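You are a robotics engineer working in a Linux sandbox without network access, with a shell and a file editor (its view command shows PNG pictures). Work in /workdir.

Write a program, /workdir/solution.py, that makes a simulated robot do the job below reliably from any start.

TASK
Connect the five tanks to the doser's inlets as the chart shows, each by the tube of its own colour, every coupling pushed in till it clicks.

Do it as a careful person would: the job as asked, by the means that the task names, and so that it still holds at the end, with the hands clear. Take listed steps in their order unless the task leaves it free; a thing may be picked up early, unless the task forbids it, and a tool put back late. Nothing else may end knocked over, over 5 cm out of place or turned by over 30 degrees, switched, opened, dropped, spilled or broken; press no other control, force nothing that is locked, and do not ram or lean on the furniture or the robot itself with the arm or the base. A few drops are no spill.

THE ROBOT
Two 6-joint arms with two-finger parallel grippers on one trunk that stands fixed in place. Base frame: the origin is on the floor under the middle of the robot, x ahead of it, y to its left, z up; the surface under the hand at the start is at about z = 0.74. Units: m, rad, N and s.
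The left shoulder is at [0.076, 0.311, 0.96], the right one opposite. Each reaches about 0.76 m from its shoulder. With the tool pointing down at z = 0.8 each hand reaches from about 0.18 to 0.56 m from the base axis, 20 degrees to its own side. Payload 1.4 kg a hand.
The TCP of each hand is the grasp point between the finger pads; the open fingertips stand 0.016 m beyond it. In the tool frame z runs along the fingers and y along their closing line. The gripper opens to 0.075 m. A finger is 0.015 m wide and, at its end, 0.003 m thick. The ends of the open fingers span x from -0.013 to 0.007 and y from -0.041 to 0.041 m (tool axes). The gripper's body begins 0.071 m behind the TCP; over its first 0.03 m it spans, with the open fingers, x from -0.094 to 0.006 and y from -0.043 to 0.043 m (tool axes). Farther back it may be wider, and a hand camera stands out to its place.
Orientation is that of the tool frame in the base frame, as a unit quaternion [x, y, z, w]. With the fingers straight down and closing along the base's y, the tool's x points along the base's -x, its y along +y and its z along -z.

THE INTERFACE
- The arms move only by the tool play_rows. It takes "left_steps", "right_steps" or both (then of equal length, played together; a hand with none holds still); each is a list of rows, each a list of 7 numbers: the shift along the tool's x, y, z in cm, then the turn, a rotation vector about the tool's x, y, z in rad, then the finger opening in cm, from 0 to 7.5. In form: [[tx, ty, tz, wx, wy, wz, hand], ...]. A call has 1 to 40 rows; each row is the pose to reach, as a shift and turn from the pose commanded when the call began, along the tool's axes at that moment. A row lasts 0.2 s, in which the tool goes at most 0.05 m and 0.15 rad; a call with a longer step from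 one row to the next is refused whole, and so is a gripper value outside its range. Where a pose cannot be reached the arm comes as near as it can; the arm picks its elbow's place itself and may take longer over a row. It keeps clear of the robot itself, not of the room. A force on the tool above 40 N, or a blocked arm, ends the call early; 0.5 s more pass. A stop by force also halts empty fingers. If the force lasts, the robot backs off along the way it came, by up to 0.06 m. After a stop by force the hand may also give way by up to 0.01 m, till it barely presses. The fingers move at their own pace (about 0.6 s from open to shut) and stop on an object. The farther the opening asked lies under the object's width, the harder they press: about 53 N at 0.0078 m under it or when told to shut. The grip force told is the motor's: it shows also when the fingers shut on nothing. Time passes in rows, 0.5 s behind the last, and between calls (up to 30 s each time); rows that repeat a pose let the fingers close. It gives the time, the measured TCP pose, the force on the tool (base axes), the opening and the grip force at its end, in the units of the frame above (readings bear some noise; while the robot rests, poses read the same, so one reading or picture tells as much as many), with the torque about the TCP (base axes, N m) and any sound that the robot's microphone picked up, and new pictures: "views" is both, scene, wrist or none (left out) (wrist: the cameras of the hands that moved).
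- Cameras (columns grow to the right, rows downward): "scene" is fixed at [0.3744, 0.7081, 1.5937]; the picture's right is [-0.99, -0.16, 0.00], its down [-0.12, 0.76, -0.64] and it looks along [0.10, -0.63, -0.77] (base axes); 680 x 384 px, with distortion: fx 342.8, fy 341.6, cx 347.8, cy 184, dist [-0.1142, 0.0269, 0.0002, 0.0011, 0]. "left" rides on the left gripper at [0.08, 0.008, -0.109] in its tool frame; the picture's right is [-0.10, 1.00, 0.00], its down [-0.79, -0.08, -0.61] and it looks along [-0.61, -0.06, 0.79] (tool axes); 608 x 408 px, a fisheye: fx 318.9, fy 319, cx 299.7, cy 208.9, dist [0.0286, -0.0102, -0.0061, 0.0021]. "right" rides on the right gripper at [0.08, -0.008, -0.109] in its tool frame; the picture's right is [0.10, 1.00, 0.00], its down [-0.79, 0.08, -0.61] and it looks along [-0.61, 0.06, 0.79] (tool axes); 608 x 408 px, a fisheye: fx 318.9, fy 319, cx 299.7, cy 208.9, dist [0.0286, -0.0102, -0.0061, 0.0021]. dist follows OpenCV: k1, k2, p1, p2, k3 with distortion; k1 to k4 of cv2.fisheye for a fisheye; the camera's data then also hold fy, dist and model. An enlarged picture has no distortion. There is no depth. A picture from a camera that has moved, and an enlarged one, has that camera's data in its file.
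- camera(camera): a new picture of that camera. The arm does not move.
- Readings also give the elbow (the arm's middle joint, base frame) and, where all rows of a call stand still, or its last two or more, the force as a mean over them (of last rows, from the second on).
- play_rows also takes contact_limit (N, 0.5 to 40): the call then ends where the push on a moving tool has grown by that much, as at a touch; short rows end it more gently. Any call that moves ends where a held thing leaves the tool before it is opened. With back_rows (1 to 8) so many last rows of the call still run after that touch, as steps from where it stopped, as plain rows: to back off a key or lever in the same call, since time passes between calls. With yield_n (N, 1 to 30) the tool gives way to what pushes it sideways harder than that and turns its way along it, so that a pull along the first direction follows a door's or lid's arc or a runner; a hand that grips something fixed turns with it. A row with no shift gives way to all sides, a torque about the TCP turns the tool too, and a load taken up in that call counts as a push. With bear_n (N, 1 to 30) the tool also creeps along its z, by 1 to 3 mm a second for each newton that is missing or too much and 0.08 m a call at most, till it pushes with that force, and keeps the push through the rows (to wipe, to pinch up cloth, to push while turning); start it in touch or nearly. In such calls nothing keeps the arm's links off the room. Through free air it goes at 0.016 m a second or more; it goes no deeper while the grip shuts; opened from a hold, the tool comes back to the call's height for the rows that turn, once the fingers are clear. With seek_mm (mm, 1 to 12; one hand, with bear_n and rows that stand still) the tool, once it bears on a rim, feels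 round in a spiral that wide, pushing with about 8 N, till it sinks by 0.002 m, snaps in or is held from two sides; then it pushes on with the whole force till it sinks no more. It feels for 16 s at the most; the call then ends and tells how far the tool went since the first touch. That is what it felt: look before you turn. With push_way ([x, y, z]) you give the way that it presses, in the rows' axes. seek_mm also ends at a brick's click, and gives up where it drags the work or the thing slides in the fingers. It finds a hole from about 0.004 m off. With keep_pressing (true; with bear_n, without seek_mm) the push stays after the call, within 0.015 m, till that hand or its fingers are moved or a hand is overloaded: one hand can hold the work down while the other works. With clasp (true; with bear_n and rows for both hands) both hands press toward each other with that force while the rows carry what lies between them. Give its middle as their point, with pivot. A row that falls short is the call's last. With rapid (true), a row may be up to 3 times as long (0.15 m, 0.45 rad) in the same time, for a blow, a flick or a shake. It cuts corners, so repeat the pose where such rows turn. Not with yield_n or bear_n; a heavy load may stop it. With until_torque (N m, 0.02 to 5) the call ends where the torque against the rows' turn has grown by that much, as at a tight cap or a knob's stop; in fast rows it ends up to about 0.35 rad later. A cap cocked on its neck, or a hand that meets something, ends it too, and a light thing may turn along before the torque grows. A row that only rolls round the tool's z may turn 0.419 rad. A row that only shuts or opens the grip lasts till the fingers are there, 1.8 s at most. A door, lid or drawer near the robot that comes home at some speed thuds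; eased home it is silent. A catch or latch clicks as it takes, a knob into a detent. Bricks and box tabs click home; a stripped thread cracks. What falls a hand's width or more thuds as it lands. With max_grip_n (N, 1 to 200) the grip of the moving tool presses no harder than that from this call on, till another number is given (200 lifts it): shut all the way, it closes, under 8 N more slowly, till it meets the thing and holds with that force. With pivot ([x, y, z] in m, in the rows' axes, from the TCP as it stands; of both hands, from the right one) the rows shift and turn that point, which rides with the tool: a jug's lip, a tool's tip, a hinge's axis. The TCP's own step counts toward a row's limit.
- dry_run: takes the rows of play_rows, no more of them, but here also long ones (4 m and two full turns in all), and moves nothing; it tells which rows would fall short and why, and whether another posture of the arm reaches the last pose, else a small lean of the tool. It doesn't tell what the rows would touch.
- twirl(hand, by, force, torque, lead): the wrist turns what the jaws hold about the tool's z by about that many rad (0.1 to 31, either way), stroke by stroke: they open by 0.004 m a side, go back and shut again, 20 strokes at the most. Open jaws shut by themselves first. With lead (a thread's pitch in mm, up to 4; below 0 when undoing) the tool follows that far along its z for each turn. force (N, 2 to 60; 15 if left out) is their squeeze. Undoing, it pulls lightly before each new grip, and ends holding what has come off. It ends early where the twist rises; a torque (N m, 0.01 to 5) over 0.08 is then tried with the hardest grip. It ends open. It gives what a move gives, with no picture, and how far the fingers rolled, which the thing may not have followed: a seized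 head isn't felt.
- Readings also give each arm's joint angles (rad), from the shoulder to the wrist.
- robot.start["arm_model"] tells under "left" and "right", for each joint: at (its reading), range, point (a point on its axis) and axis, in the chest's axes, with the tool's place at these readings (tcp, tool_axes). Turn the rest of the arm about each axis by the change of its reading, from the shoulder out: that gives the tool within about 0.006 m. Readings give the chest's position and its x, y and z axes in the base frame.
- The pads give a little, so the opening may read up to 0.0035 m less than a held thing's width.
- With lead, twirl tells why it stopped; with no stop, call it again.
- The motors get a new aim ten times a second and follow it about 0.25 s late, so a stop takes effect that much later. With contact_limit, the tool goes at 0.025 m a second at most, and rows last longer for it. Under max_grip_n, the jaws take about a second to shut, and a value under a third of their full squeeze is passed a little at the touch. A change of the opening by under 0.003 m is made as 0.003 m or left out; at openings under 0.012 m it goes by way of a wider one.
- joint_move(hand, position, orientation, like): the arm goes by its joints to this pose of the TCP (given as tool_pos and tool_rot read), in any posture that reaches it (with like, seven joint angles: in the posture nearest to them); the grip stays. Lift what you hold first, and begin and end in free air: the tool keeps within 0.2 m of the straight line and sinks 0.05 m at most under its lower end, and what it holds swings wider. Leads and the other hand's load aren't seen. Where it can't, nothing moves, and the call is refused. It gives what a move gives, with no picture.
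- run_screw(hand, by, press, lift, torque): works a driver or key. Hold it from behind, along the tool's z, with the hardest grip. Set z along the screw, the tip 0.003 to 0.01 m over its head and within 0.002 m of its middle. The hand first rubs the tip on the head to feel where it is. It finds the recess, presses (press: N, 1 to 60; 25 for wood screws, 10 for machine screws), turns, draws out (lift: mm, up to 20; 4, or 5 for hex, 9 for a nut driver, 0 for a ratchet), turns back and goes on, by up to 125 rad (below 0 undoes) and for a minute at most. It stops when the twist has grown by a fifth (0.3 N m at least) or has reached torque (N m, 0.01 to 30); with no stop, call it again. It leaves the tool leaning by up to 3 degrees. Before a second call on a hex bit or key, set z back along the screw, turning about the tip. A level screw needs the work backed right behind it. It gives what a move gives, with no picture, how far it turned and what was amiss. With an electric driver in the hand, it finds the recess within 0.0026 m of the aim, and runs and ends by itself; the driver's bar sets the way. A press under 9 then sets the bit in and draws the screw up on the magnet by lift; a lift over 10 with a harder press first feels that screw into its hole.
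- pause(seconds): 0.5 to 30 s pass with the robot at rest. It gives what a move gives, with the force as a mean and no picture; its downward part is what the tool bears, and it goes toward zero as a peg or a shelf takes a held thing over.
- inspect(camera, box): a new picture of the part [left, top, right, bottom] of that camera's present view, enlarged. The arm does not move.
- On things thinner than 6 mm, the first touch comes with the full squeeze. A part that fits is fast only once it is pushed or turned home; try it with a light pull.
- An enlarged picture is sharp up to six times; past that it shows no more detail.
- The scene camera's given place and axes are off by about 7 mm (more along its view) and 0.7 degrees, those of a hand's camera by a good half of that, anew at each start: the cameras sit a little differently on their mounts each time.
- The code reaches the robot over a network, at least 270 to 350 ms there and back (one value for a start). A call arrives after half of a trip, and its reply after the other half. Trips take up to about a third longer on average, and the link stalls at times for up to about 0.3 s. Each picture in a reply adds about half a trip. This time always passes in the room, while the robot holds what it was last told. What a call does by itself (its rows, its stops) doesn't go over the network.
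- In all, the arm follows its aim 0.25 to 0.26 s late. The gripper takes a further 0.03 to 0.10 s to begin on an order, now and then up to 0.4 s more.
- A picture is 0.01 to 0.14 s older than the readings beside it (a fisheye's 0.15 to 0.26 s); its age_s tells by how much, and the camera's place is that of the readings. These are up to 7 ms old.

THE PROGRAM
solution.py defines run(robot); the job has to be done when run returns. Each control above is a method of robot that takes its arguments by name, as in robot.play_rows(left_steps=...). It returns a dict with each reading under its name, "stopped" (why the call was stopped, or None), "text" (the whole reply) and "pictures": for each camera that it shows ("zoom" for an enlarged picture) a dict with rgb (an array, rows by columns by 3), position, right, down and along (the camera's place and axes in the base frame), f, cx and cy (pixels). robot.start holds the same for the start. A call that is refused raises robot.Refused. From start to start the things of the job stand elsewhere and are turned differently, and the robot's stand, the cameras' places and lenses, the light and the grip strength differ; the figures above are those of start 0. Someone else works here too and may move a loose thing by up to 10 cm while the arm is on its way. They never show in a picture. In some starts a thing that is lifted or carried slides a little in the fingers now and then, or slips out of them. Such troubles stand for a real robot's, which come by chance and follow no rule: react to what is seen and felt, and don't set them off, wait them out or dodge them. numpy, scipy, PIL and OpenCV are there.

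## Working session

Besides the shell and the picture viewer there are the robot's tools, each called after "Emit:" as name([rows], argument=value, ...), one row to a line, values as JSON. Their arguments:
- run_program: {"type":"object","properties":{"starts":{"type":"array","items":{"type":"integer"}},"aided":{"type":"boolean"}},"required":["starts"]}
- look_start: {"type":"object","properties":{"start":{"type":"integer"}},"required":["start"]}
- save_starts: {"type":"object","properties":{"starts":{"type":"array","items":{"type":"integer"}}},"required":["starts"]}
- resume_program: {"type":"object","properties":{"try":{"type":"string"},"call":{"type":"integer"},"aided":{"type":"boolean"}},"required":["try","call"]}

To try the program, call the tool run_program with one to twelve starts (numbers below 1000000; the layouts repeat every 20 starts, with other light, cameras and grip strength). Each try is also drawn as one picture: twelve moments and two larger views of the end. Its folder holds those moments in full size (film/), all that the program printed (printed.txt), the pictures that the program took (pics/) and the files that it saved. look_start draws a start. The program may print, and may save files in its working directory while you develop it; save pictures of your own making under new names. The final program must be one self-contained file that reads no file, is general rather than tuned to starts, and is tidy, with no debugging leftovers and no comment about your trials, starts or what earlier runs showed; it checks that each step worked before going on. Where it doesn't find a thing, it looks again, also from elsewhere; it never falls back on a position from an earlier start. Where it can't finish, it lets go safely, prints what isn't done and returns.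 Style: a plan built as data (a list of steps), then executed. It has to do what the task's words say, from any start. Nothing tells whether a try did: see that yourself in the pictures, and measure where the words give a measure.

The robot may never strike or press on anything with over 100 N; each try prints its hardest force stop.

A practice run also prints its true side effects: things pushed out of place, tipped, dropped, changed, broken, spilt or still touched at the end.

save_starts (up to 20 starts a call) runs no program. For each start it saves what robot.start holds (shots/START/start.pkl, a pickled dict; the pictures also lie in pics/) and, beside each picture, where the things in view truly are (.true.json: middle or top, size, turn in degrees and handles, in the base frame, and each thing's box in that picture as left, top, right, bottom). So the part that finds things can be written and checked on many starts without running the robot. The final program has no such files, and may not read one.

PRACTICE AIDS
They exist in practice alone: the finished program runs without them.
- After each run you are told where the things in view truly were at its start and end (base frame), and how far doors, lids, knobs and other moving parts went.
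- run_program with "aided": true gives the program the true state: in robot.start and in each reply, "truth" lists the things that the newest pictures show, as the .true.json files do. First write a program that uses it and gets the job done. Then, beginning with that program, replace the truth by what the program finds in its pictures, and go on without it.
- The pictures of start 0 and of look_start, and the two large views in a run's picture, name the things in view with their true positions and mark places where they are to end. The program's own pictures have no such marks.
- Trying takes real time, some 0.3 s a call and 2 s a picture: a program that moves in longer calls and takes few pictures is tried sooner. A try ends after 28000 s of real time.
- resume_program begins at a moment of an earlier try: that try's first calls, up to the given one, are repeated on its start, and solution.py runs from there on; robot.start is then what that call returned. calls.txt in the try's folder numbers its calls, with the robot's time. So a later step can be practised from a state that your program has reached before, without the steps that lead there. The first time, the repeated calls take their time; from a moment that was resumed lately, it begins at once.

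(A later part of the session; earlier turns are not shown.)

```bash
cd /workdir && cat src/g_order.py src/f_sight.py && cat dev/wrap.py dev/e18.py mk.sh tmp/lg.sh tmp/odd.sh && ls
```

```text
# --------------------------------------------------------------- the order

def knots(covers):
    """How many of the pairs (upper, lower) belong to tubes that lie, by way of others or not, on each other."""
    above = set(covers)
    for via in COLOURS:
        above |= {(top, bottom) for top, one in above for other, bottom in above if one == other == via}
    return sum((lower, upper) in above for upper, lower in covers)


def best_order(bench, lines, covers, hard):
    """The order in which the tubes get least in each other's way, and its cost. A tube that lies on another would be
    carried off with it. A sleeve is hard to grip beside another tube, at the foot of a panel or inside a loop; hard
    lists the colour, place and cost of ends that are known to be so."""
    colours = list(lines)
    points = np.array([line[np.linspace(0, len(line) - 1, 60).astype(int)] for line in lines.values()])
    ends, thickness = points[:, [0, -1]], np.r_[[SLEEVE_RADIUS] * 2, [TUBE_RADIUS] * 56, [SLEEVE_RADIUS] * 2]
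    back = bench.face - ends[..., 0]
    cramped = ((back < 0.026) & (np.abs(ends[..., 1] - bench.middle) < 0.33)).sum(1)
    gaps = (np.linalg.norm(ends[:, :, None, None] - points, axis=4) - thickness).min(3)
    # The price of taking the tube of each row before that of each column.
    price = np.clip(500 * (0.018 - gaps), 0, 4).sum(1) + 0.5 * cramped + 0.05 * (back.sum(1) > back.sum(1)[:, None])
    inside = {colour: (bench.encloses(colour, ends) * np.where(back < 0.08, 4, 1.5)).sum(1) for colour in COLOURS}
    price += [inside[colour] for colour in colours]
    for upper, lower in covers:
        price[colours.index(lower), colours.index(upper)] += 20
    known = np.array([sum(cost for which, point, cost in hard if which == colour and np.linalg.norm(pair - point, axis=1).min() < 0.03)
                      for colour, pair in zip(colours, ends)]) / 2
    orders, (firsts, laters) = np.array(list(itertools.permutations(range(len(lines))))), np.triu_indices(len(lines), 1)
    costs = price[orders[:, firsts], orders[:, laters]].sum(1) + known[orders[:, 0]]
    always = 10 * knots(covers) + 4 * cramped.sum() + known.sum() + sum(inside[colour].sum() for colour in bench.connected)
    return [colours[k] for k in orders[costs.argmin()]], costs.min() + always


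def lies_on(piece, tube):
    """Whether a piece of tube, laid down from its last point to its first, comes to lie on that tube."""
    x, y = tube.line[tube.line[:, 1].argsort(), :2].T
    beside = (piece[:, 1] > y[0] - 0.02) & (piece[:, 1] < y[-1] + 0.02)
    aside = piece[:, 0] - np.interp(piece[:, 1], y, x)
    close = (beside & (np.abs(aside) < 0.005))[:2 * len(piece) // 3]
    return close.any() or (beside.any() and aside[beside][0] * aside[beside][-1] < 0)


def best_shift(arm, grasp, table, hard):
    """Where the grasped end is best drawn or swung to: the cost of the order then, the place and its yaw there."""
    bench, tube, foreign = table.bench, table.tubes[grasp.colour], table.foreign(grasp.colour)
    line, lines = tube.line[::arm.side], {colour: other.line for colour, other in table.tubes.items()}
    pivot = int(np.clip(tube.free(arm.side) - 12, 20, min(280 + 600 * grasp.reach, len(line) - 170)))
    covers = [(upper, lower, tube.place(arm.side, point) if upper == tube.colour else pivot)
              for upper, lower, point in table.covers]
    drag = 0.005 + 0.003 * sum(tube.colour in cover[:2] for cover in covers)
    options = [(np.inf, None, None)]
    for turn, pull in itertools.product(np.arange(-28, 29, 2) * DEG, range(0, 170, 15)):
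        yaw = arm.side * 90 * DEG + turn
        piece = line[pivot] + np.outer(np.arange(pivot + pull, 0, -1) / 1000, heading(yaw))
        swung = abs(np.cross(unit(line[0] - line[pivot]), piece[0] - line[0])[2]) > 0.025
        if (not bench.holds(piece[0]) or (swung and pivot < 1000 * grasp.reach + 30) or not (swung or pull > 15)
                or any(np.diff(bench.encloses(colour, np.array([line[0], piece[0]]), 0)) for colour in bench.connected)):
            continue
        after = [(upper, lower) for upper, lower, place in covers if place >= pivot or not swung]
        after += [(tube.colour, other.colour) for other in table.tubes.values() if other is not tube
                  and lies_on(piece, other) and (swung or (tube.colour, other.colour) not in after)]
        # The far end may or may not follow.
        costs = [best_order(bench, lines | {tube.colour: np.r_[piece, line[pivot:len(line) - drawn]]}, after, hard)[1]
                 for drawn in {0, pull}]
        cost = (0.8 * max(costs) + 0.2 * min(costs)
                + 100 * max(0.02 - side_gap(foreign, piece[0], yaw, 0.03), 0) + 4 * abs(piece[0, 0] - line[0, 0])
                + drag * pull + 0.3 * abs(turn) + 20 * max(piece[0, 0] + 0.06 - bench.face, 0))
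        options.append((cost, piece[0], yaw))
    return min(options, key=lambda option: option[0])


# -------------------------------------------------------------- close looks

def chroma(rgb, colour):
    """How strongly each pixel shows the colour."""
    red, green, blue = cv2.split(rgb)
    return {"red": red - np.maximum(green, blue) - np.abs(green - blue),
            "yellow": np.minimum(red, 1.3 * green) - blue,
            "green": green - np.maximum(red, blue),
            "blue": np.minimum(blue - red, 2.5 * (green - red) + 8),
            "purple": np.minimum(1.5 * (red - green), blue - green)}[colour]


def outline(eye, middle, axis):
    """Points on a sleeve's visible outline, their outward normals and their places along the axis."""
    across = unit(np.cross(axis, Z))
    angles = np.linspace(0, 2 * np.pi, 48, endpoint=False)
    spokes = np.outer(np.cos(angles), across) + np.outer(np.sin(angles), np.cross(axis, across))
    parts = []
    for end in (-1, 1):
        rim = middle + end * (SLEEVE_HALF - BEVEL) * axis + (SLEEVE_RADIUS - BEVEL) * spokes
        normal = unit(np.cross(np.cross(axis, spokes), rim - eye))
        normal *= np.sign((normal * (spokes + end * axis)).sum(1))[:, None]
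        seen = ((spokes * (rim - eye)).sum(1) < 0) != (end * (rim - eye) @ axis < 0)
        parts.append(np.c_[rim + BEVEL * normal, normal, np.full(48, end * (SLEEVE_HALF - BEVEL))][seen])
    aside = np.cross(axis, np.cross(eye - middle, axis))
    share, places = SLEEVE_RADIUS / np.linalg.norm(aside), np.linspace(-0.012, 0.012, 12)
    for side in (-1, 1) if share < 0.7 else ():
        normal = unit(aside) * share + side * np.cross(axis, unit(aside)) * np.sqrt(1 - share ** 2)
        parts.append(np.c_[middle + np.outer(places, axis) + SLEEVE_RADIUS * normal, np.tile(normal, (12, 1)), places])
    parts = np.concatenate(parts)
    for place, radius in BEYOND_SLEEVE:
        rays, ball = unit(parts[:, :3] - eye), middle + place * axis - eye
        behind = rays @ ball < np.linalg.norm(parts[:, :3] - eye, axis=1) + 0.001
        parts = parts[~behind | (np.linalg.norm(np.cross(rays, ball), axis=1) > radius)]
    return parts[:, :3], parts[:, 3:6], parts[:, 6]


def fit_sleeve(view, colour, middle, axis, expected):
    """Fits a sleeve to the edges of its colour. Gives its middle, its axis and the share of its outline that agrees."""
    plain = cv2.GaussianBlur(chroma(view.rgb, colour), (0, 0), 0.8)
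    # Reflections wash the colour out toward the edges, so at first a part of its strength counts as all of it.
    full = np.percentile(view.sample(outline(view.eye, middle, axis)[0][None] * 0.6 + 0.4 * middle, plain), 75)
    flat = np.tanh(plain / max(0.35 * full, 10)) * 100
    pixel = np.linalg.norm(middle - view.eye) / view.focal[0]
    for reach, image in ((0.004, flat), (0.0025, flat), (0.0015, flat), (0.001, flat), (0.0005, plain)):
        points, normals, places = outline(view.eye, middle, axis)
        steps = np.linspace(-1, 1, 41) * max(reach, 3 * pixel)
        profiles = view.sample(points[:, None] + steps[:, None] * normals[:, None], image)
        fall = -gaussian_filter1d(profiles, 1.5, axis=1, order=1, mode="nearest")
        edge = (fall * np.exp(-0.5 * (steps / steps[-1]) ** 2)).argmax(1)
        strength = fall[np.arange(len(edge)), edge]
        weight = np.clip(strength / max(np.percentile(strength, 75), 0.2), 0, 1) * (edge % 40 > 0)
        rays = unit(points + steps[edge, None] * normals - view.eye)
        normals = unit(normals - rays * (normals * rays).sum(1, keepdims=True))
        noise = max(0.5 * pixel, 0.0001, reach / 8)

        def gaps(values):
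            slant = normals @ unit(values[3:])
            extent = places * slant + (SLEEVE_RADIUS - BEVEL) * np.sqrt(1 - slant ** 2) + BEVEL
            return (normals @ (values[:3] - view.eye) + extent) / noise

        def misses(values):
            robust = 0.5 * weight * np.sign(gaps(values)) * 1.5 * np.sqrt(np.log1p((gaps(values) / 1.5) ** 2))
            return np.r_[robust, expected(values[:3], unit(values[3:])), 100 * (values[3:] @ values[3:] - 1)]

        values = least_squares(misses, np.r_[middle, axis], method="lm", x_scale=[0.001] * 3 + [0.05] * 3).x
        middle, axis = values[:3], unit(values[3:])
    return middle, axis, np.mean((np.abs(gaps(values)) < 2.5) & (weight > 0.25))


def patch_of(view, colour, point, yaw, size, strength):
    """The colour's mask on a level patch round the point, and the patch's points."""
    steps = np.arange(-size / 2, size / 2, 0.0005)
    points = grid(point, heading(yaw), heading(yaw + np.pi / 2), steps, steps)
    return colour_labels(view.sample(points), strength) == list(COLOURS).index(colour), points


def sight_sleeve(view, colour, point, yaw, size):
    """The middle and the yaw of a sleeve that lies near the point."""
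    guesses, best = [], (None, None, 0.0)
    for strength in (1.0, 0.55):
        mask, points = patch_of(view, colour, point, yaw, size, strength)
        thick = cv2.GaussianBlur(mask.astype(np.float32), (0, 0), 12, borderType=cv2.BORDER_CONSTANT)
        if thick.max() > 0.5:
            guesses.append(points[thick > 0.85 * thick.max()].mean(0))
    for (turn, shift), guess in itertools.product(GUESSES, [*guesses, point]):
        guess = np.r_[(guess + shift * heading(yaw))[:2], TABLE + SLEEVE_RADIUS]

        def expected(middle, axis):
            return np.r_[(middle - guess) / [0.01, 0.01, 0.003], (axis - heading(yaw)) / [0.3, 0.3, 0.04]]

        fit = fit_sleeve(view, colour, guess, heading(yaw + turn), expected)
        middle, axis, agrees = best = max(best, fit, key=lambda fit: fit[2])
        if agrees > 0.95:
            break
    if agrees < 0.6 or not guesses:
        raise Trouble(f"the {colour} coupling is not seen where it was")
    return middle, np.arctan2(axis[1], axis[0])


def sight_tube(view, colour, point, yaw, size):
    """The point of a tube's line that is next to the given one, and the yaw there."""
    mask, points = patch_of(view, colour, point, yaw, size, 0.55)
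    along, aside = ((points[mask] - point) @ rot(Z * yaw))[:, :2].T
    near = (np.abs(along) < 0.016) & (np.abs(aside) < 0.025)
    for band in (0.01, 0.005, 0.004):
        if near.sum() < 200:
            raise Trouble(f"the {colour} tube is not where it was")
        slope, offset = np.polyfit(along[near], aside[near], 1)
        near = (np.abs(along) < 0.016) & (np.abs(aside - slope * along - offset) < band)
    return point + offset * heading(yaw + np.pi / 2), yaw + np.arctan(slope)


def sight_held(view, colour):
    """The middle and the axis, in the tool frame, of the sleeve that the fingers hold ready for plugging."""
    aim, _, up = axes_of(pose_of(HELD, 0, PLUG_TILT))
    steps = np.arange(-0.016, 0.016, 0.0004)
    rear = HELD - 0.4 * SLEEVE_HALF * aim
    points = grid(rear, up, Y, steps, steps)
    mask = colour_labels(view.sample(view.tcp + points @ view.tool.T)) == list(COLOURS).index(colour)
    if mask.sum() < 400:
        raise Trouble(f"the {colour} coupling is not in the hand")
    wide = mask.sum(1) > 0.7 * mask.sum(1).max()
    best = (None, None, 0.0)
    # A label behind the sleeve can mislead the first guess.
    for height, turn in ((steps[wide].max() - 0.0055, 0), *itertools.product((0, -0.003, 0.003), (0, -0.15, 0.15))):
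        guess = HELD + up * height

        def expected(middle, axis):
            off, slant = (middle - view.tcp) @ view.tool - guess, axis @ view.tool
            return np.array([off @ aim / 0.003, off[1] / 0.004, off @ up / 0.004, slant[1] / 0.02, slant @ up / 0.08])

        fit = fit_sleeve(view, colour, view.tcp + view.tool @ guess, view.tool @ unit(aim + turn * up), expected)
        middle, axis, agrees = best = max(best, fit, key=lambda fit: fit[2])
        if agrees > 0.55:
            break
    if agrees < 0.35:
        raise Trouble(f"the {colour} coupling is not clearly seen in the hand")
    return (middle - view.tcp) @ view.tool, axis @ view.tool


def sight_stem(view, colour):
    """The tip of the held coupling's stem in the tool frame, and the tilt of the hand that holds the stem level."""
    middle, axis = sight_held(view, colour)
    return middle + (SLEEVE_HALF + STEM) * axis, np.clip(np.arctan2(axis[2], -axis[0]), *TILTS)


def sight_gap(view, colour, row, socket):
    """How far the sleeve in this socket stands off the face, or None if it is not seen there."""
    seated = socket - SLEEVE_HALF * row.inward

    def expected(middle, axis):
        return np.r_[(middle - seated) / [0.02, 0.004, 0.001], (axis - row.inward) / 0.04]

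    middle, _, agrees = max((fit_sleeve(view, colour, seated - gap * row.inward, row.inward, expected)
                             for gap in (0.0, -0.004, 0.004, 0.009)), key=lambda fit: fit[2])
    return (seated - middle) @ row.inward if agrees > 0.5 else None


def sight_hole(view, row, socket):
    """The middle of the socket's hole on the face, or None if it is not seen."""
    steps = np.arange(-0.016, 0.016, 0.0002)
    points = grid(socket, Z, row.leftward, steps, steps)
    grey = cv2.GaussianBlur(view.sample(points).mean(2), (0, 0), 1.5)
    radii = np.hypot(*np.meshgrid(*[np.arange(-28, 29) * 0.0002] * 2))
    match = cv2.matchTemplate(grey, np.clip((radii - 0.003) / 0.0008, 0, 1).astype(np.float32), cv2.TM_CCOEFF_NORMED)
    best = np.unravel_index(match.argmax(), match.shape)
    return points[best[0] + 28, best[1] + 28] if match[best] > 0.6 else None


# ======== DEV WRAPPER
import pickle, time, traceback
np.set_printoptions(precision=1, suppress=True, linewidth=220)
class Spy:
    def __init__(s, robot):
        s.r = robot; s.start = robot.start; s.Refused = robot.Refused; s.n = 0; s.last = robot.start
        s.f = open('log.pkl', 'wb'); s.put('start', {}, robot.start)
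    def put(s, name, kw, r):
        r = dict(r); r['pictures'] = {k: dict(p, rgb=cv2.imencode('.jpg', p['rgb'], [cv2.IMWRITE_JPEG_QUALITY, 97, cv2.IMWRITE_JPEG_SAMPLING_FACTOR, cv2.IMWRITE_JPEG_SAMPLING_FACTOR_444])[1]) for k, p in r.get('pictures', {}).items()}
        pickle.dump((name, kw, r), s.f); s.f.flush()
    def __getattr__(s, name):
        def f(**kw):
            r = getattr(s.r, name)(**kw); s.n += 1; s.put(name, kw, r)
            if 'clock' in r: s.last = r
            if r.get('truth'): s.truth = r['truth']
            odd = [l[:170] for l in r['text'].split('\n') if not l.startswith(('left_', 'right_', 'left joints', 'right joints', 'chest', 'clock', 'stops so')) and 'of its own' not in l]
            odd = [l.replace('approached as far as the arm can', '').replace('(1 is at the shoulder)', '') for l in odd if 'as much as was asked' not in l]
            if odd: say('!!', odd)
            return r
        return f
LOG = open('dev.txt', 'w')
def say(*a):
    print(f'[{SPY.n}]', *a, file=LOG, flush=True)
def keep(tag, obj):
    pickle.dump(obj, open(f'{tag}.pkl', 'wb'))
import os
ARGS = []
def spy_on(owner, name, show):
    f = getattr(owner, name) if owner else globals()[name]
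    def g(*a, **k):
        if name.startswith('sight_s') or name.startswith('sight_t'): ARGS.append((name, SPY.n, copy.deepcopy(a[1:]))); keep('args', ARGS)
        try: r = f(*a, **k)
        except Trouble as e:
            say(name, 'TROUBLE', e); raise
        t = show(r, *a, **k)
        if t is not None: say(name, *t)
        return r
    setattr(owner, name, g) if owner else globals().__setitem__(name, g)
def tr(colour, near):
    c = [t for t in getattr(SPY, 'truth', []) if t['name'] == colour + ' coupling']
    if not c: return None
    t = min(c, key=lambda t: np.linalg.norm(np.array(t['centre']) - near))
    return (np.array(t['centre']) * 1000).astype(int).tolist(), t['yaw'], t['tilt']
def gs(g): return f'{g.colour} {(g.point[:2]*1000).astype(int)} yaw {g.yaw/DEG:.0f} reach {g.reach*100:.0f} {"F" if g.flipped else ""} t{g.tilt/DEG:.0f} l{g.lean/DEG:.0f} o{g.opening*1000:.0f} c{g.cost:.1f}'
spy_on(None, 'sight_sleeve', lambda r, v, c, p, y, s: (v.arm.name[0], r[0] * 1000, round(r[1] / DEG), 'true', tr(c, r[0])))
spy_on(None, 'sight_tube', lambda r, v, c, p, y, s: (v.arm.name[0], (r[0] - p) * 1000, round((r[1] - y) / DEG)))
spy_on(None, 'sight_held', lambda r, v, c: (r[0] * 1000, 'tilt %.1f yaw %.1f' % (np.arctan2(r[1][2], -r[1][0]) / DEG, r[1][1] / DEG), 'at', (v.tcp + v.tool @ (r[0] + 0.003 * r[1])) * 1000, 'true', tr(c, v.tcp)))
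spy_on(None, 'sight_hole', lambda r, v, row, s: (r if r is None else r * 1000, (r is not None) and (r - s) * 1000))
spy_on(None, 'sight_gap', lambda r, v, c, row, s: (c, row.kind, r and round(r * 1000, 1), tr(c, s)))
spy_on(None, 'resting_place', lambda r, a, t: (gs(r[1]),))
spy_on(Job, 'plan_connection', lambda r, j, e: ([gs(g) for g in r[0][1].values()], ' '.join(u[0] + l[0] for u, l, _ in j.table.covers)))
spy_on(Job, 'plan_shift', lambda r, j, c, h: (round(c, 1), [(k, round(v)) for k, _, v in h], [gs(g) for g in r[0][1].values()], r[1][2][:2] * 1000, round(r[1][3] / DEG)) if r else (round(c, 1), [(k, round(v)) for k, _, v in h]))
spy_on(None, 'laying_place', lambda r, a, t: (r * 1000,))
spy_on(Rig, 'grip', lambda r, rig, o: ([(a.name[0], a.width, a.pose()[:3] * 1000, int(a.pose()[4] / DEG)) for a in o],) if 0.0 in o.values() else None)
spy_on(Job, 'press', lambda r, j, a, tip, p, t, F, af: (max(F), r, round(t / DEG), 'aim', p * 1000, 'at', a.locate(tip) * 1000, a.force))
def save_cal(j):
    keep('cal', ([a.error for a in j.arms], {k: r.values for k, r in j.bench.rows.items()}, [a.balance for a in j.arms], [a.hidden for a in j.arms]))
    say([r.values * [1000, 1000, 1000, 57.3] for r in j.bench.rows.values()])
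    for a in j.arms: say(a.error * np.r_[[57.3] * 6, [1000] * 3, 57.3, 57.3, [1000] * 3, [57.3] * 3])
spy_on(Job, 'find_sockets', lambda r, j: save_cal(j))
def shot(tag=''):
    r = SPY.r.camera(camera='scene'); SPY.n += 1; SPY.put('camera', {'tag': tag}, r)
import sys, types, zlib, copy
def register():
    m = types.ModuleType(__name__); m.__dict__.update(globals()); sys.modules[__name__] = m
def snapshot(job, extra=None):
    register(); r = job.rig.robot; job.rig.robot = None; rgb = job.table and job.table.rgb
    if job.table: job.table.rgb = None
    for a in job.arms: a.lens = dict(a.lens, rgb=np.zeros_like(a.lens['rgb']))
    open(f'state{SPY.n}.z', 'wb').write(zlib.compress(pickle.dumps((job, extra)), 1))
    job.rig.robot = r
    if job.table: job.table.rgb = rgb
def restore(run, n):
    register(); job, extra = pickle.loads(zlib.decompress(open(f'/workdir/runs/{run}/state{n}.z', 'rb').read()))
    job.rig.robot = SPY; SPY.n = n; save_cal(job)
    return job, extra
STORY = []
STEPS = 'find_sockets read_chart map_table choose take shift lay lift regrasp present plug check_couplings push_home park'.split()
DEPTH = [0]
def stepper(name):
    f = getattr(Job, name)
    def g(job, *a, **k):
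        if DEPTH[0]: return f(job, *a, **k)
        DEPTH[0] += 1; say('==', name)
        try: r = f(job, *a, **k)
        except Trouble as e:
            say('END', e); STORY.append(f'[{SPY.n} {name}: {str(e)[:60]}]'); shot('end'); raise
        finally: DEPTH[0] -= 1
        if name == 'map_table': snapshot(job)
        elif name != 'choose' and job.table: shot(name)
        if name == 'shift': STORY.append('s' + job.shifted[-1][1][0])
        if name == 'plug': STORY.append('P')
        if name == 'push_home': STORY.append('H')
        if name == 'lay': STORY.append('L')
        if name == 'lift': STORY.append(job.holding[0].held.colour[0])
        STORY.job = job
        return r
    setattr(Job, name, g)
class Story(list): job = None
STORY = Story()
for n in STEPS: stepper(n)
real_run, real_print = run, print
def print(*a, **k):
    if 'file' in k: real_print(*a, **k)
def run(robot):
    global SPY
    SPY = Spy(robot)
    try: real_run(SPY)
    except Exception: STORY.append(traceback.format_exc()[-600:])
    real_print(len(STORY.job.bench.connected) if STORY.job else None, SPY.n, *STORY)
#!/bin/bash
# build solution.py from src, with optional dev files appended
cd /workdir; cat src/*.py "$@" > solution.py; python -m py_compile solution.py && echo built
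#!/bin/bash
# lg.sh run from to
awk -v a=$2 -v b=$3 '{n=substr($1,2,length($1)-2)+0} n>=a&&n<=b' /workdir/runs/$1/dev.txt | sed 's/np.float64//g;s/array//g;s/  */ /g;s/(the readings are.*//;s/; the commanded.*//' | grep -v "as much as was\|== choose\|== map" | cut -c1-${4:-200}
#!/bin/bash
# odd.sh runprefix : unusual replies with the step they fell in
for d in /workdir/runs/$1*; do awk -v d=$(basename $d) '/ == /{s=$3} /!!/ && !/as much as was asked/ && !/heard/ {print d, s, $0}' $d/dev.txt; done | sed 's/, approached as far as the arm can//;s/; the commanded.*//;s/(1 is at the shoulder)//;s/_start/:/' | cut -c1-${2:-190}
__pycache__
dev
mk.sh
pics
runs
shots
solution.py
src
start0
tmp
```

```bash
cd /workdir && ls runs | tail -12 && cat tmp/maps.py && cat tmp/film.py && bash tmp/lg.sh 030_start44 0 1400 170 | grep -v "press\|sight_hole" | head -150
```

```text
029_start36
029_start37
029_start38
029_start39
030_start40
030_start41
030_start43
030_start44
030_start47
030_start53
030_start54
030_start56
exec(open('tmp/off.py').read())
# maps.py run [a:b] scale
import zlib,types
run=sys.argv[1]; L,arms,bench=load(run); ims=[]
ns=sorted(int(os.path.basename(f)[5:-2]) for f in glob.glob(f'runs/{run}/state*.z'))
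if len(sys.argv)>2: ns=ns[slice(*[int(v) if v else None for v in sys.argv[2].split(':')])]
class U(pickle.Unpickler):
    def find_class(s,m,n): return globals()[n] if n in globals() and isinstance(globals()[n],type) else super().find_class(m,n)
import io
def state(run,n): return U(io.BytesIO(zlib.decompress(open(f'runs/{run}/state{n}.z','rb').read()))).load()[0]
for n in ns:
    job=state(run,n); ks=[k for k in looks(L) if n-8<k<=n and L[k][0]!='camera']
    m=TableMap(job.bench,[v for k in ks for v in views_at(L,arms,k)]); ims.append(draw_x(m,str(n)))
if len(ims)%2: ims.append(ims[0]*0)
h=len(ims)//2; sc=float(sys.argv[3]) if len(sys.argv)>3 else .75
save('a.jpg',cv2.resize(np.hstack([np.vstack(ims[:h]),np.vstack(ims[h:])]),None,fx=sc,fy=sc,interpolation=cv2.INTER_AREA))
exec(open('tmp/off.py').read())
# film.py run sel cols scale : sel = 'scene' or list of call numbers
run=sys.argv[1]; L=read_log(run); ims=[]; cols=int(sys.argv[3]); sc=float(sys.argv[4])
sel=sys.argv[2]
ns=[n for n,(nm,kw,r) in enumerate(L) if n and 'scene' in r['pictures']] if sel.startswith('scene') else list(map(int,sel.split(',')))
if ':' in sel: ns=ns[slice(*[int(v) if v else None for v in sel.split(':')[1:]])]
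for n in ns:
    for k,p in L[n][2]['pictures'].items():
        im=pic(p)['rgb']
        im=im[70:384,215:470] if k=='scene' else im[::-1,::-1]
        if k=='scene': im=np.ascontiguousarray(np.rot90(im,-1)); f=sc*400/im.shape[1]
        else: f=sc*400/im.shape[1]
        im=cv2.resize(im,None,fx=f,fy=f,interpolation=cv2.INTER_CUBIC if f>1 else cv2.INTER_AREA); cv2.putText(im,f"{n} {L[n][1].get('tag','')}",(4,16),0,.55,(255,0,0),2); ims.append(im)
H=max(i.shape[0] for i in ims);W=max(i.shape[1] for i in ims)
ims=[np.pad(i,((0,H-i.shape[0]),(0,W-i.shape[1]),(0,0))) for i in ims]
while len(ims)%cols: ims.append(ims[0]*0)
save('a.jpg',np.vstack([np.hstack(ims[r:r+cols]) for r in range(0,len(ims),cols)]))
[0] == find_sockets
[15] [([499.7, 271.1, 790. , 0.5]), ([502.3, -59.9, 789.8, 0.4])]
[15] [-0.5 1.6 0.4 1.7 0.9 2.4 4.2 3.1 5.9 -0.2 -0.2 -3.4 -2.2 1.9 0.6 -0.3 0.2]
[15] [-0.2 1.3 0.5 -2.3 -3.2 -0.4 -4.2 -3.1 8.7 -0.1 -0.3 2.3 2. -4.5 0.5 -0.1 -0.3]
[15] == read_chart
[25] plan_shift 17.8 [] ['yellow [450 436] yaw 80 reach 0 t0 l-0 o33 c0.1'] [425.3 442.6] 96
[25] == take
[28] sight_sleeve l [449.5 437.5 743.3] 78 true ([460, 431, 747], -12.0, 90)
[32] sight_sleeve l [449.5 437.6 744.3] 78 true ([460, 431, 747], -12.0, 90)
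[38] grip [('l', 0.0136, ([447.8, 436.4, 753.1]), 0)]
[41] == shift
[58] plan_shift 14.1 []
[58] plan_connection ['green [401 179] yaw 105 reach 11 F t0 l0 o15 c3.1', 'green [ 450 -292] yaw -90 reach 0 t0 l0 o33 c0.0'] gr by gb
[58] == take
[61] sight_tube l [-2. -0.5 0. ] 1
[62] sight_sleeve r [ 449.3 -289.8 748.1] -89 true ([450, -298, 747], 0.0, 90)
[65] sight_tube l [-0.1 -0. 0. ] 0
[66] sight_sleeve r [ 448.9 -291.7 748.1] -89 true ([450, -298, 747], 0.0, 90)
[73] grip [('l', 0.0034, ([399.8, 178.7, 754.4]), 0), ('r', 0.0134, ([ 445.5, -288.9, 755.4]), 0)]
[77] == lift
[81] == regrasp
[81] resting_place green [340 545] yaw 90 reach 0 t47 l0 o34 c0.0
[92] sight_sleeve l [351.8 559.7 748.6] 82 true ([366, 554, 748], -9.0, 90)
[96] sight_sleeve l [352.9 559.9 749.6] 82 true ([366, 554, 748], -9.0, 90)
[101] grip [('l', 0.0133, ([351.1, 549.9, 756.1]), 47)]
[104] == regrasp
[104] resting_place green [ 380 -394] yaw -90 reach 0 t47 l0 o34 c0.0
[115] sight_sleeve r [ 378.8 -396.3 748.2] -92 true ([379, -401, 747], -3.0, 90)
[118] sight_sleeve r [ 377.9 -396.3 749.2] -92 true ([379, -401, 747], -3.0, 90)
[124] grip [('r', 0.0133, ([ 375.2, -385.5, 755.6]), 47)]
[127] == present
[131] sight_held [-2.5 0.1 12.4] tilt 46.5 yaw -0.2 at [441.5 373.3 794.7] true ([448, 368, 794], -89.0, 91)
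[132] sight_held [-3.2 0.3 12.8] tilt 46.5 yaw -0.5 at [444.9 -11.2 790.9] true ([447, -17, 789], 90.0, 91)
[133] == plug
[135] sight_held [-2.4 0.1 12.2] tilt 46.5 yaw -0.3 at [474.1 371.4 780.4] true ([480, 367, 779], -90.0, 90)
[138] !! ['heard: snap']
[142] == plug
[144] sight_held [-3.1 0.3 12.8] tilt 46.5 yaw -0.2 at [480.3 -11.5 780.3] true ([480, -15, 779], 90.0, 91)
[146] !! ['heard: snap']
[159] plan_shift 25.9 [('blue', 27)] ['blue [461 82] yaw 73 reach 23 F t0 l10 o12 c24.6'] [320.1 341.4] 110
[159] == take
[162] sight_tube l [-2.1 0.6 0. ] 2
[165] sight_tube l [ 0.5 -0.1 0. ] 0
[172] grip [('l', 0.0, ([459.9, 83.7, 759.4]), 0)]
[178] END the left hand missed its tube
[188] plan_shift 26.2 [('blue', 27)] ['blue [ 397 -266] yaw -95 reach 0 t0 l0 o33 c0.0'] [ 398.7 -313.9] -96
[188] == take
[191] sight_sleeve r [ 396.4 -266.1 748.4] -98 true ([397, -272, 748], -9.0, 90)
[194] sight_sleeve r [ 395.1 -267.4 748.1] -98 true ([397, -272, 748], -9.0, 90)
[200] grip [('r', 0.0136, ([ 393.5, -264.7, 756.4]), 0)]
[203] == shift
[220] plan_shift 21.4 [('blue', 18)]
[220] plan_connection ['purple [351 383] yaw 90 reach 0 t47 l0 o30 c-1.0', 'purple [ 347 -196] yaw -84 reach 0 t0 l0 o33 c0.0'] by
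[220] == take
[223] sight_sleeve l [346.6 389.4 748. ] 89 true ([360, 383, 748], -1.0, 90)
[224] sight_sleeve r [ 346.8 -196.2 749.1] -84 true ([350, -202, 748], 5.0, 90)
[228] sight_sleeve l [347.5 388. 748.2] 89 true ([360, 383, 748], -1.0, 90)
[229] sight_sleeve r [ 346.4 -195.6 749.1] -84 true ([350, -202, 748], 5.0, 90)
[236] grip [('l', 0.0134, ([340.1, 377.6, 755.3]), 47), ('r', 0.0137, ([ 343.3, -195.1, 756.9]), 0)]
[240] == lift
[244] == regrasp
[244] resting_place purple [ 380 -394] yaw -90 reach 0 t47 l0 o34 c0.0
[255] sight_sleeve r [ 377.5 -398.4 747.9] -88 true ([378, -403, 747], 1.0, 89)
[259] sight_sleeve r [ 377.5 -396.4 748.6] -88 true ([378, -403, 747], 1.0, 89)
[263] grip [('r', 0.0132, ([ 378.8, -386.9, 756. ]), 47)]
[266] == present
[270] sight_held [-2.8 0.1 12.1] tilt 46.2 yaw -0.2 at [444.9 166.9 798.5] true ([450, 159, 798], -90.0, 91)
[271] sight_held [-1.6 0.3 12.1] tilt 46.9 yaw -0.4 at [444.5 -61. 792.5] true ([446, -66, 791], 90.0, 91)
[272] == plug
[276] sight_held [-2.7 0.1 11.9] tilt 46.2 yaw -0.3 at [476.7 167. 778.1] true ([480, 157, 776], -90.0, 90)
[278] !! ['heard: snap', 'stopped in row 10 (left hand): the force on the tool passed its limit at 40 N 
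[283] == plug
[286] sight_held [-1.5 0.4 11.8] tilt 46.9 yaw -0.2 at [480.4 -60.1 778.6] true ([480, -64, 777], 90.0, 91)
[288] !! ['heard: snap']
[301] plan_shift 29.3 [('blue', 18)] ['yellow [ 462 -144] yaw -93 reach 0 t0 l10 o33 c1.0'] [ 437.4 -232.3] -100
[301] == take
[304] sight_sleeve r [ 462.2 -142.4 746.9] -95 true ([465, -149, 748], -5.0, 90)
[308] sight_sleeve r [ 462.8 -143.1 747.2] -95 true ([465, -149, 748], -5.0, 90)
[314] grip [('r', 0.0134, ([ 460.6, -140.6, 757.7]), 0)]
[317] == shift
[334] plan_shift 29.3 [('blue', 23)] ['blue [ 395 -317] yaw -93 reach 0 t0 l0 o33 c0.0'] [ 412. -364.8] -92
[334] == take
[337] sight_sleeve r [ 394.8 -314.1 748.4] -96 true ([395, -320, 748], -7.0, 90)
[340] sight_sleeve r [ 395. -313.7 748.8] -96 true ([395, -320, 748], -7.0, 90)
[346] grip [('r', 0.0134, ([ 397.7, -312.4, 756.5]), 0)]
[349] == shift
[366] plan_shift 32.2 [('blue', 23)] ['blue [465 133] yaw 82 reach 8 F t0 l10 o12 c23.3'] [459.1 241.7] 100
[366] == take
[369] sight_tube l [ 2.9 -0.4 0. ] 1
[371] sight_tube l [ 0. -0. 0.] 0
[377] grip [('l', 0.0035, ([469.3, 131.6, 755.2]), 0)]
[380] == shift
[397] plan_shift 35.0 [('blue', 15), ('yellow', 17)] ['blue [430 242] yaw 76 reach 0 t0 l-20 o22 c14.7'] [414.9 274.9] 90
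[397] == take
[400] sight_sleeve l [428.2 246.3 748.1] 75 true ([438, 240, 749], 167.0, 96)
[403] sight_sleeve l [427.8 246.2 748.6] 75 true ([438, 240, 749], 167.0, 96)
[407] grip [('l', 0.0136, ([424.9, 244.2, 758.6]), 0)]
[410] == shift
[427] plan_shift 20.3 [('blue', 5), ('yellow', 17)] ['yellow [437 237] yaw 90 reach 11 F t0 l10 o17 c17.2'] [353.5 357.1] 116
[427] == take
[430] sight_tube l [-0.4 0. 0. ] 0
[432] sight_tube l [ 0.6 -0. 0. ] 1
[438] grip [('l', 0.0038, ([435.2, 238.7, 755.9]), 0)]
[441] == shift
[458] plan_shift 26.6 [('yellow', 14)] ['yellow [ 448 -207] yaw -90 reach 0 t0 l0 o33 c0.4'] [ 437.3 -297.7] -94
[458] == take
[461] sight_sleeve r [ 447.5 -209. 748.6] -96 true ([449, -215, 748], -179.0, 92)
[465] sight_sleeve r [ 446.4 -210. 748.6] -96 true ([449, -215, 748], -179.0, 92)
[471] grip [('r', 0.0134, ([ 442.1, -205.6, 755.3]), 0)]
[474] == shift
[491] plan_shift 9.6 []
[491] plan_connection ['yellow [412 285] yaw 89 reach 0 t0 l-10 o27 c3.5', 'yellow [ 445 -298] yaw -87 reach 0 t0 l0 o33 c0.0'] yb
[491] == take
[494] sight_sleeve l [410.8 288.5 745.2] 90 true ([421, 283, 748], 180.0, 90)
[495] sight_sleeve r [ 444.3 -295.2 749.8] -88 true ([445, -303, 748], -179.0, 93)
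[499] sight_sleeve l [411.4 288.1 746.4] 90 true ([421, 283, 748], 180.0, 90)
[500] sight_sleeve r [ 444.4 -295.3 749.3] -88 true ([445, -303, 748], -179.0, 93)
[507] grip [('l', 0.0134, ([408.4, 286.6, 757.8]), 0), ('r', 0.0136, ([ 444.9, -294.4, 755.6]), 0)]
[511] == lift
[515] == regrasp
[515] resting_place yellow [380 485] yaw 90 reach 0 t47 l0 o34 c0.0
[526] sight_sleeve l [376.5 486.9 747.2] 77 true ([390, 480, 748], 168.0, 86)
[529] sight_sleeve l [377.5 488.6 749.7] 78 true ([390, 480, 748], 168.0, 86)
[533] grip [('l', 0.0133, ([372.7, 477.3, 755.9]), 46)]
[536] == regrasp
[536] resting_place yellow [ 380 -394] yaw -90 reach 0 t47 l0 o34 c0.0
[547] sight_sleeve r [ 376.1 -376.7 750.7] -76 true ([377, -384, 749], -167.0, 94)
[549] sight_sleeve r [ 376.1 -376.7 749.9] -75 true ([377, -384, 749], -167.0, 94)
[555] grip [('r', 0.0133, ([ 374.9, -367. , 755.7]), 47)]
[558] == present
[562] sight_held [-2.8 0.1 12.2] tilt 50.9 yaw -0.2 at [442.6 320.6 798.9] true ([449, 314, 798], 91.0, 87)
[563] sight_held [-3.2 0.3 12.3] tilt 44.0 yaw -0.3 at [446.7 40.5 794.3] true ([449, 36, 793], -92.0, 94)
[564] == plug
[567] sight_held [-2.8 0.1 12.1] tilt 50.9 yaw -0.3 at [474.6 322.7 779. ] true ([480, 317, 776], 90.0, 90)
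[569] !! ['heard: snap']
[573] == plug
[575] sight_held [-3.4 0.4 12.7] tilt 43.7 yaw -0.2 at [481. 39. 778.4] true ([480, 35, 777], -90.0, 91)
[577] !! ['heard: snap']
[590] plan_shift 8.0 []
[590] plan_connection ['blue [443 263] yaw 63 reach 0 t47 l0 o33 c2.8', 'blue [ 396 -308] yaw -100 reach 0 t0 l0 o33 c0.0'] 
[590] == take
[593] sight_sleeve l [441.1 269.5 748.8] 63 true ([452, 261, 750], 153.0, 97)
[594] sight_sleeve r [ 395.4 -306.1 748.7] -97 true ([396, -312, 748], 172.0, 91)
[597] sight_sleeve l [441.1 267.1 749.5] 62 true ([452, 261, 750], 153.0, 97)
[598] sight_sleeve r [ 395.7 -305.4 749. ] -97 true ([396, -312, 748], 172.0, 91)
[605] grip [('l', 0.0133, ([434.2, 258.5, 753.9]), 46), ('r', 0.0134, ([ 395.8, -303.7, 756.2]), 0)]
[608] == lift
[612] == regrasp
[612] resting_place blue [ 380 -394] yaw -90 reach 0 t47 l0 o34 c0.0
[623] sight_sleeve r [ 374. -376.6 750.1] -70 true ([375, -383, 749], -159.0, 94)
```

```bash
cd /workdir && bash tmp/lg.sh 030_start44 623 1400 150 | grep -v "sight_hole" | grep -v "sight_held\|press" | head -150; python tmp/maps.py 030_start44 0:16 0.62
```

```text
[623] sight_sleeve r [ 374. -376.6 750.1] -70 true ([375, -383, 749], -159.0, 94)
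[626] sight_sleeve r [ 374.9 -377. 750. ] -69 true ([375, -383, 749], -159.0, 94)
[632] grip [('r', 0.0133, ([ 364.2, -366.7, 755.7]), 46)]
[635] == present
[641] == plug
[648] !! ['stopped in row 10 (left hand): the arm was blocked
[649] !! ['stopped in row 8 (left hand): the force on the tool passed its limit at 43 N 
[650] !! ['stopped in row 3 (left hand): the force on the tool passed its limit at 48 N 
[651] !! ['stopped in row 3 (left hand): the force on the tool passed its limit at 42 N 
[653] !! ['stopped in row 8 (left hand): the force on the tool passed its limit at 42 N 
[654] !! ['stopped in row 6 (left hand): the force on the tool passed its limit at 40 N 
[655] !! ['stopped in row 8 (left hand): the force on the tool passed its limit at 40 N 
[656] !! ['stopped in row 4 (left hand): the force on the tool passed its limit at 45 N 
[657] !! ['stopped in row 7 (left hand): the force on the tool passed its limit at 40 N 
[660] !! ['stopped in row 8 (left hand): the force on the tool passed its limit at 40 N 
[661] !! ['stopped in row 10 (left hand): the arm was blocked
[662] !! ['stopped in row 4 (left hand): the force on the tool passed its limit at 43 N 
[663] !! ['stopped in row 8 (left hand): the force on the tool passed its limit at 40 N 
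[663] END the blue coupling did not click into the rack
[664] == lay
[666] laying_place [426. 396.1 747.5]
[666] laying_place [ 357. -180.9 747.5]
[686] plan_shift 9.6 [('blue', 8)]
[686] plan_connection ['blue [419 366] yaw 50 reach 0 t47 l0 o22 c8.1', 'blue [ 358 -173] yaw -63 reach 0 t47 l0 o29 c-1.0'] br
[686] == take
[689] sight_sleeve l [417.4 371.6 748.7] 42 true ([428, 362, 749], 129.0, 80)
[690] sight_sleeve r [ 357.4 -176.5 750.7] -64 true ([361, -180, 749], -154.0, 94)
[694] sight_sleeve l [418.6 371.2 750.7] 43 true ([428, 362, 749], 129.0, 80)
[695] sight_sleeve r [ 357.5 -177.7 751.1] -64 true ([361, -180, 749], -154.0, 94)
[702] grip [('l', 0.0133, ([416. , 364.1, 755.9]), 47), ('r', 0.0133, ([ 350.8, -167.1, 757. ]), 47)]
[706] == lift
[709] !! ['heard: pop', 'stopped in row 7 (left hand): the force on the tool passed its limit at 46 N 
[709] END stopped in row 7 (left hand): the force on the tool passed its limit at 46 N 
[710] == lay
[710] laying_place [420. 396.1 747.5]
[710] laying_place [ 354. -180.9 747.5]
[731] plan_shift 10.4 [('blue', 9)]
[731] plan_connection ['blue [406 384] yaw 78 reach 0 t47 l0 o22 c8.9', 'blue [ 352 -179] yaw -71 reach 0 t0 l0 o33 c0.0'] br
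[731] == take
[734] sight_sleeve TROUBLE the blue coupling is not seen where it was
[734] END the blue coupling is not seen where it was
[744] plan_shift 13.3 [('blue', 12)]
[744] plan_connection ['blue [406 384] yaw 78 reach 0 t47 l0 o22 c11.8', 'blue [ 351 -178] yaw -73 reach 0 t0 l0 o33 c0.0'] br br
[744] == take
[747] sight_sleeve TROUBLE the blue coupling is not seen where it was
[747] END the blue coupling is not seen where it was
[757] plan_shift 16.0 [('blue', 14)]
[757] plan_connection ['blue [406 384] yaw 78 reach 0 t47 l0 o22 c14.5', 'blue [ 352 -178] yaw -71 reach 0 t0 l0 o33 c0.0'] br
[757] == take
[760] sight_sleeve TROUBLE the blue coupling is not seen where it was
[760] END the blue coupling is not seen where it was
[770] plan_shift 19.1 [('blue', 18)] ['blue [ 353 -178] yaw -70 reach 0 t0 l0 o33 c0.0'] [ 352.5 -225.9] -78
[770] == take
[773] sight_sleeve r [ 351.3 -180.5 749.9] -72 true ([355, -186, 749], -164.0, 94)
[777] sight_sleeve r [ 351.1 -180.5 750.2] -72 true ([355, -186, 749], -164.0, 94)
[782] grip [('r', 0.0134, ([ 347.9, -179. , 757.2]), 0)]
[785] == shift
[802] plan_shift 24.7 [('blue', 19)]
[802] plan_connection ['blue [384 348] yaw 75 reach 0 t47 l0 o22 c19.2', 'blue [ 351 -227] yaw -87 reach 0 t0 l0 o33 c0.0'] br br br
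[802] == take
[805] sight_sleeve TROUBLE the blue coupling is not seen where it was
[805] END the blue coupling is not seen where it was
[815] plan_shift 22.2 [('blue', 17)]
[815] plan_connection ['blue [384 349] yaw 77 reach 0 t47 l0 o22 c16.7', 'blue [ 350 -227] yaw -87 reach 0 t0 l0 o33 c0.0'] br br br br br
[815] == take
[818] sight_sleeve TROUBLE the blue coupling is not seen where it was
[818] END the blue coupling is not seen where it was
[828] plan_shift 26.2 [('blue', 21)]
[828] plan_connection ['blue [384 348] yaw 76 reach 0 t47 l0 o22 c20.7', 'blue [ 351 -227] yaw -88 reach 0 t0 l0 o33 c0.0'] br br br br br br br
[828] == take
[831] sight_sleeve TROUBLE the blue coupling is not seen where it was
[831] END the blue coupling is not seen where it was
[841] plan_shift 27.6 [('blue', 22)]
[841] plan_connection ['blue [369 241] yaw 86 reach 11 t0 l-0 o12 c22.1', 'blue [ 351 -229] yaw -87 reach 0 t0 l0 o33 c0.0'] br br br br br br br br b
[841] == take
[844] sight_tube l [-5.8 0.4 0. ] -2
[845] sight_sleeve r [ 349.8 -229.2 749.1] -84 true ([353, -234, 748], -174.0, 90)
[848] sight_tube l [ 1. -0.1 0. ] 0
[849] sight_sleeve r [ 350. -229.7 749. ] -84 true ([353, -234, 748], -174.0, 90)
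[857] grip [('l', 0.0031, ([365.1, 240.8, 760.4]), 0), ('r', 0.0134, ([ 350.9, -228.5, 757.5]), 0)]
[861] == lift
[865] == regrasp
[865] resting_place blue [330 445] yaw 90 reach 0 t47 l0 o34 c0.0
[877] sight_sleeve l [342.8 448.5 747.9] 65 true ([357, 443, 748], 155.0, 90)
[881] sight_sleeve l [344.3 449.2 750. ] 65 true ([357, 443, 748], 155.0, 90)
[887] grip [('l', 0.0132, ([334. , 439.5, 756.8]), 46)]
[890] == regrasp
[890] resting_place blue [ 380 -394] yaw -90 reach 0 t47 l0 o34 c0.0
[901] sight_sleeve r [ 374.3 -370.9 749.9] -68 true ([375, -377, 748], -157.0, 93)
[905] sight_sleeve r [ 374.2 -370.8 749.6] -67 true ([375, -377, 748], -157.0, 93)
[910] grip [('r', 0.0133, ([ 366.8, -362.7, 755.6]), 47)]
[913] == present
[919] == plug
[924] !! ['heard: snap']
[928] == plug
[944] END the blue coupling did not click into the doser
[945] == lay
[946] laying_place [ 372. -223.9 747.5]
[964] plan_connection ['blue [ 369 -212] yaw -66 reach 0 t47 l0 o32 c-1.0'] br
[964] == take
[967] sight_sleeve r [ 370. -215.4 750.5] -65 true ([373, -219, 749], -155.0, 93)
[971] sight_sleeve r [ 369.6 -214.1 750.7] -65 true ([373, -219, 749], -155.0, 93)
[976] grip [('r', 0.0134, ([ 361.9, -207.6, 756.4]), 47)]
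[979] == lift
[981] == present
[986] == plug
[990] !! ['heard: snap']
[1003] plan_shift 0.0 []
[1003] plan_connection ['red [375 403] yaw 84 reach 0 t47 l0 o33 c-1.0', 'red [ 392 -173] yaw -68 reach 0 t0 l0 o33 c0.0'] 
[1003] == take
[1006] sight_sleeve l [371. 406.8 747.9] 87 true ([383, 401, 748], -3.0, 90)
[1007] sight_sleeve r [ 392.9 -173. 748.3] -70 true ([396, -179, 748], 20.0, 90)
[1011] sight_sleeve l [370.6 407.6 747.9] 87 true ([383, 401, 748], -3.0, 90)
[1012] sight_sleeve r [ 392.8 -172.1 749.2] -69 true ([396, -179, 748], 20.0, 90)
[1018] grip [('l', 0.0133, ([375.1, 396.8, 755.2]), 47), ('r', 0.0137, ([ 394.1, -171.3, 756.7]), 0)]
[1022] == lift
[1026] == regrasp
[1026] resting_place red [ 380 -394] yaw -90 reach 0 t47 l0 o34 c0.0
[1037] sight_sleeve r [ 380. -394.5 748.6] -90 true ([380, -401, 747], -1.0, 90)
[1041] sight_sleeve r [ 380.4 -394.1 749.3] -90 true ([380, -401, 747], -1.0, 90)
[1045] grip [('r', 0.0132, ([ 377.6, -383.2, 755.8]), 47)]
[1048] == present
[1054] == plug
[1059] !! ['heard: snap']
[1063] == plug
[1067] !! ['heard: snap']
[1080] == check_couplings
[1083] sight_gap red rack -1.9 ([494, 213, 790], -90.0, 90)
[1084] sight_gap yellow rack -1.7 ([494, 317, 790], 90.0, 90)
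[1085] sight_gap green rack -2.5 ([366, 258, 748], -145.0, 90)
[1086] sight_gap blue rack -1.8 ([494, 265, 790], 91.0, 90)
[1087] sight_gap purple rack -1.4 ([494, 161, 790], -91.0, 91)
[1090] sight_gap red doser -0.4 ([494, -165, 790], 90.0, 91)
[1091] sight_gap yellow doser -0.2 ([494, 35, 790], -90.0, 90)
[1092] sight_gap green doser -0.0 ([494, -15, 790], 90.0, 90)
[1093] sight_gap blue doser -0.4 ([494, -115, 790], -90.0, 90)
[1094] sight_gap purple doser -0.1 ([494, -65, 790], 90.0, 90)
[1095] == park
```

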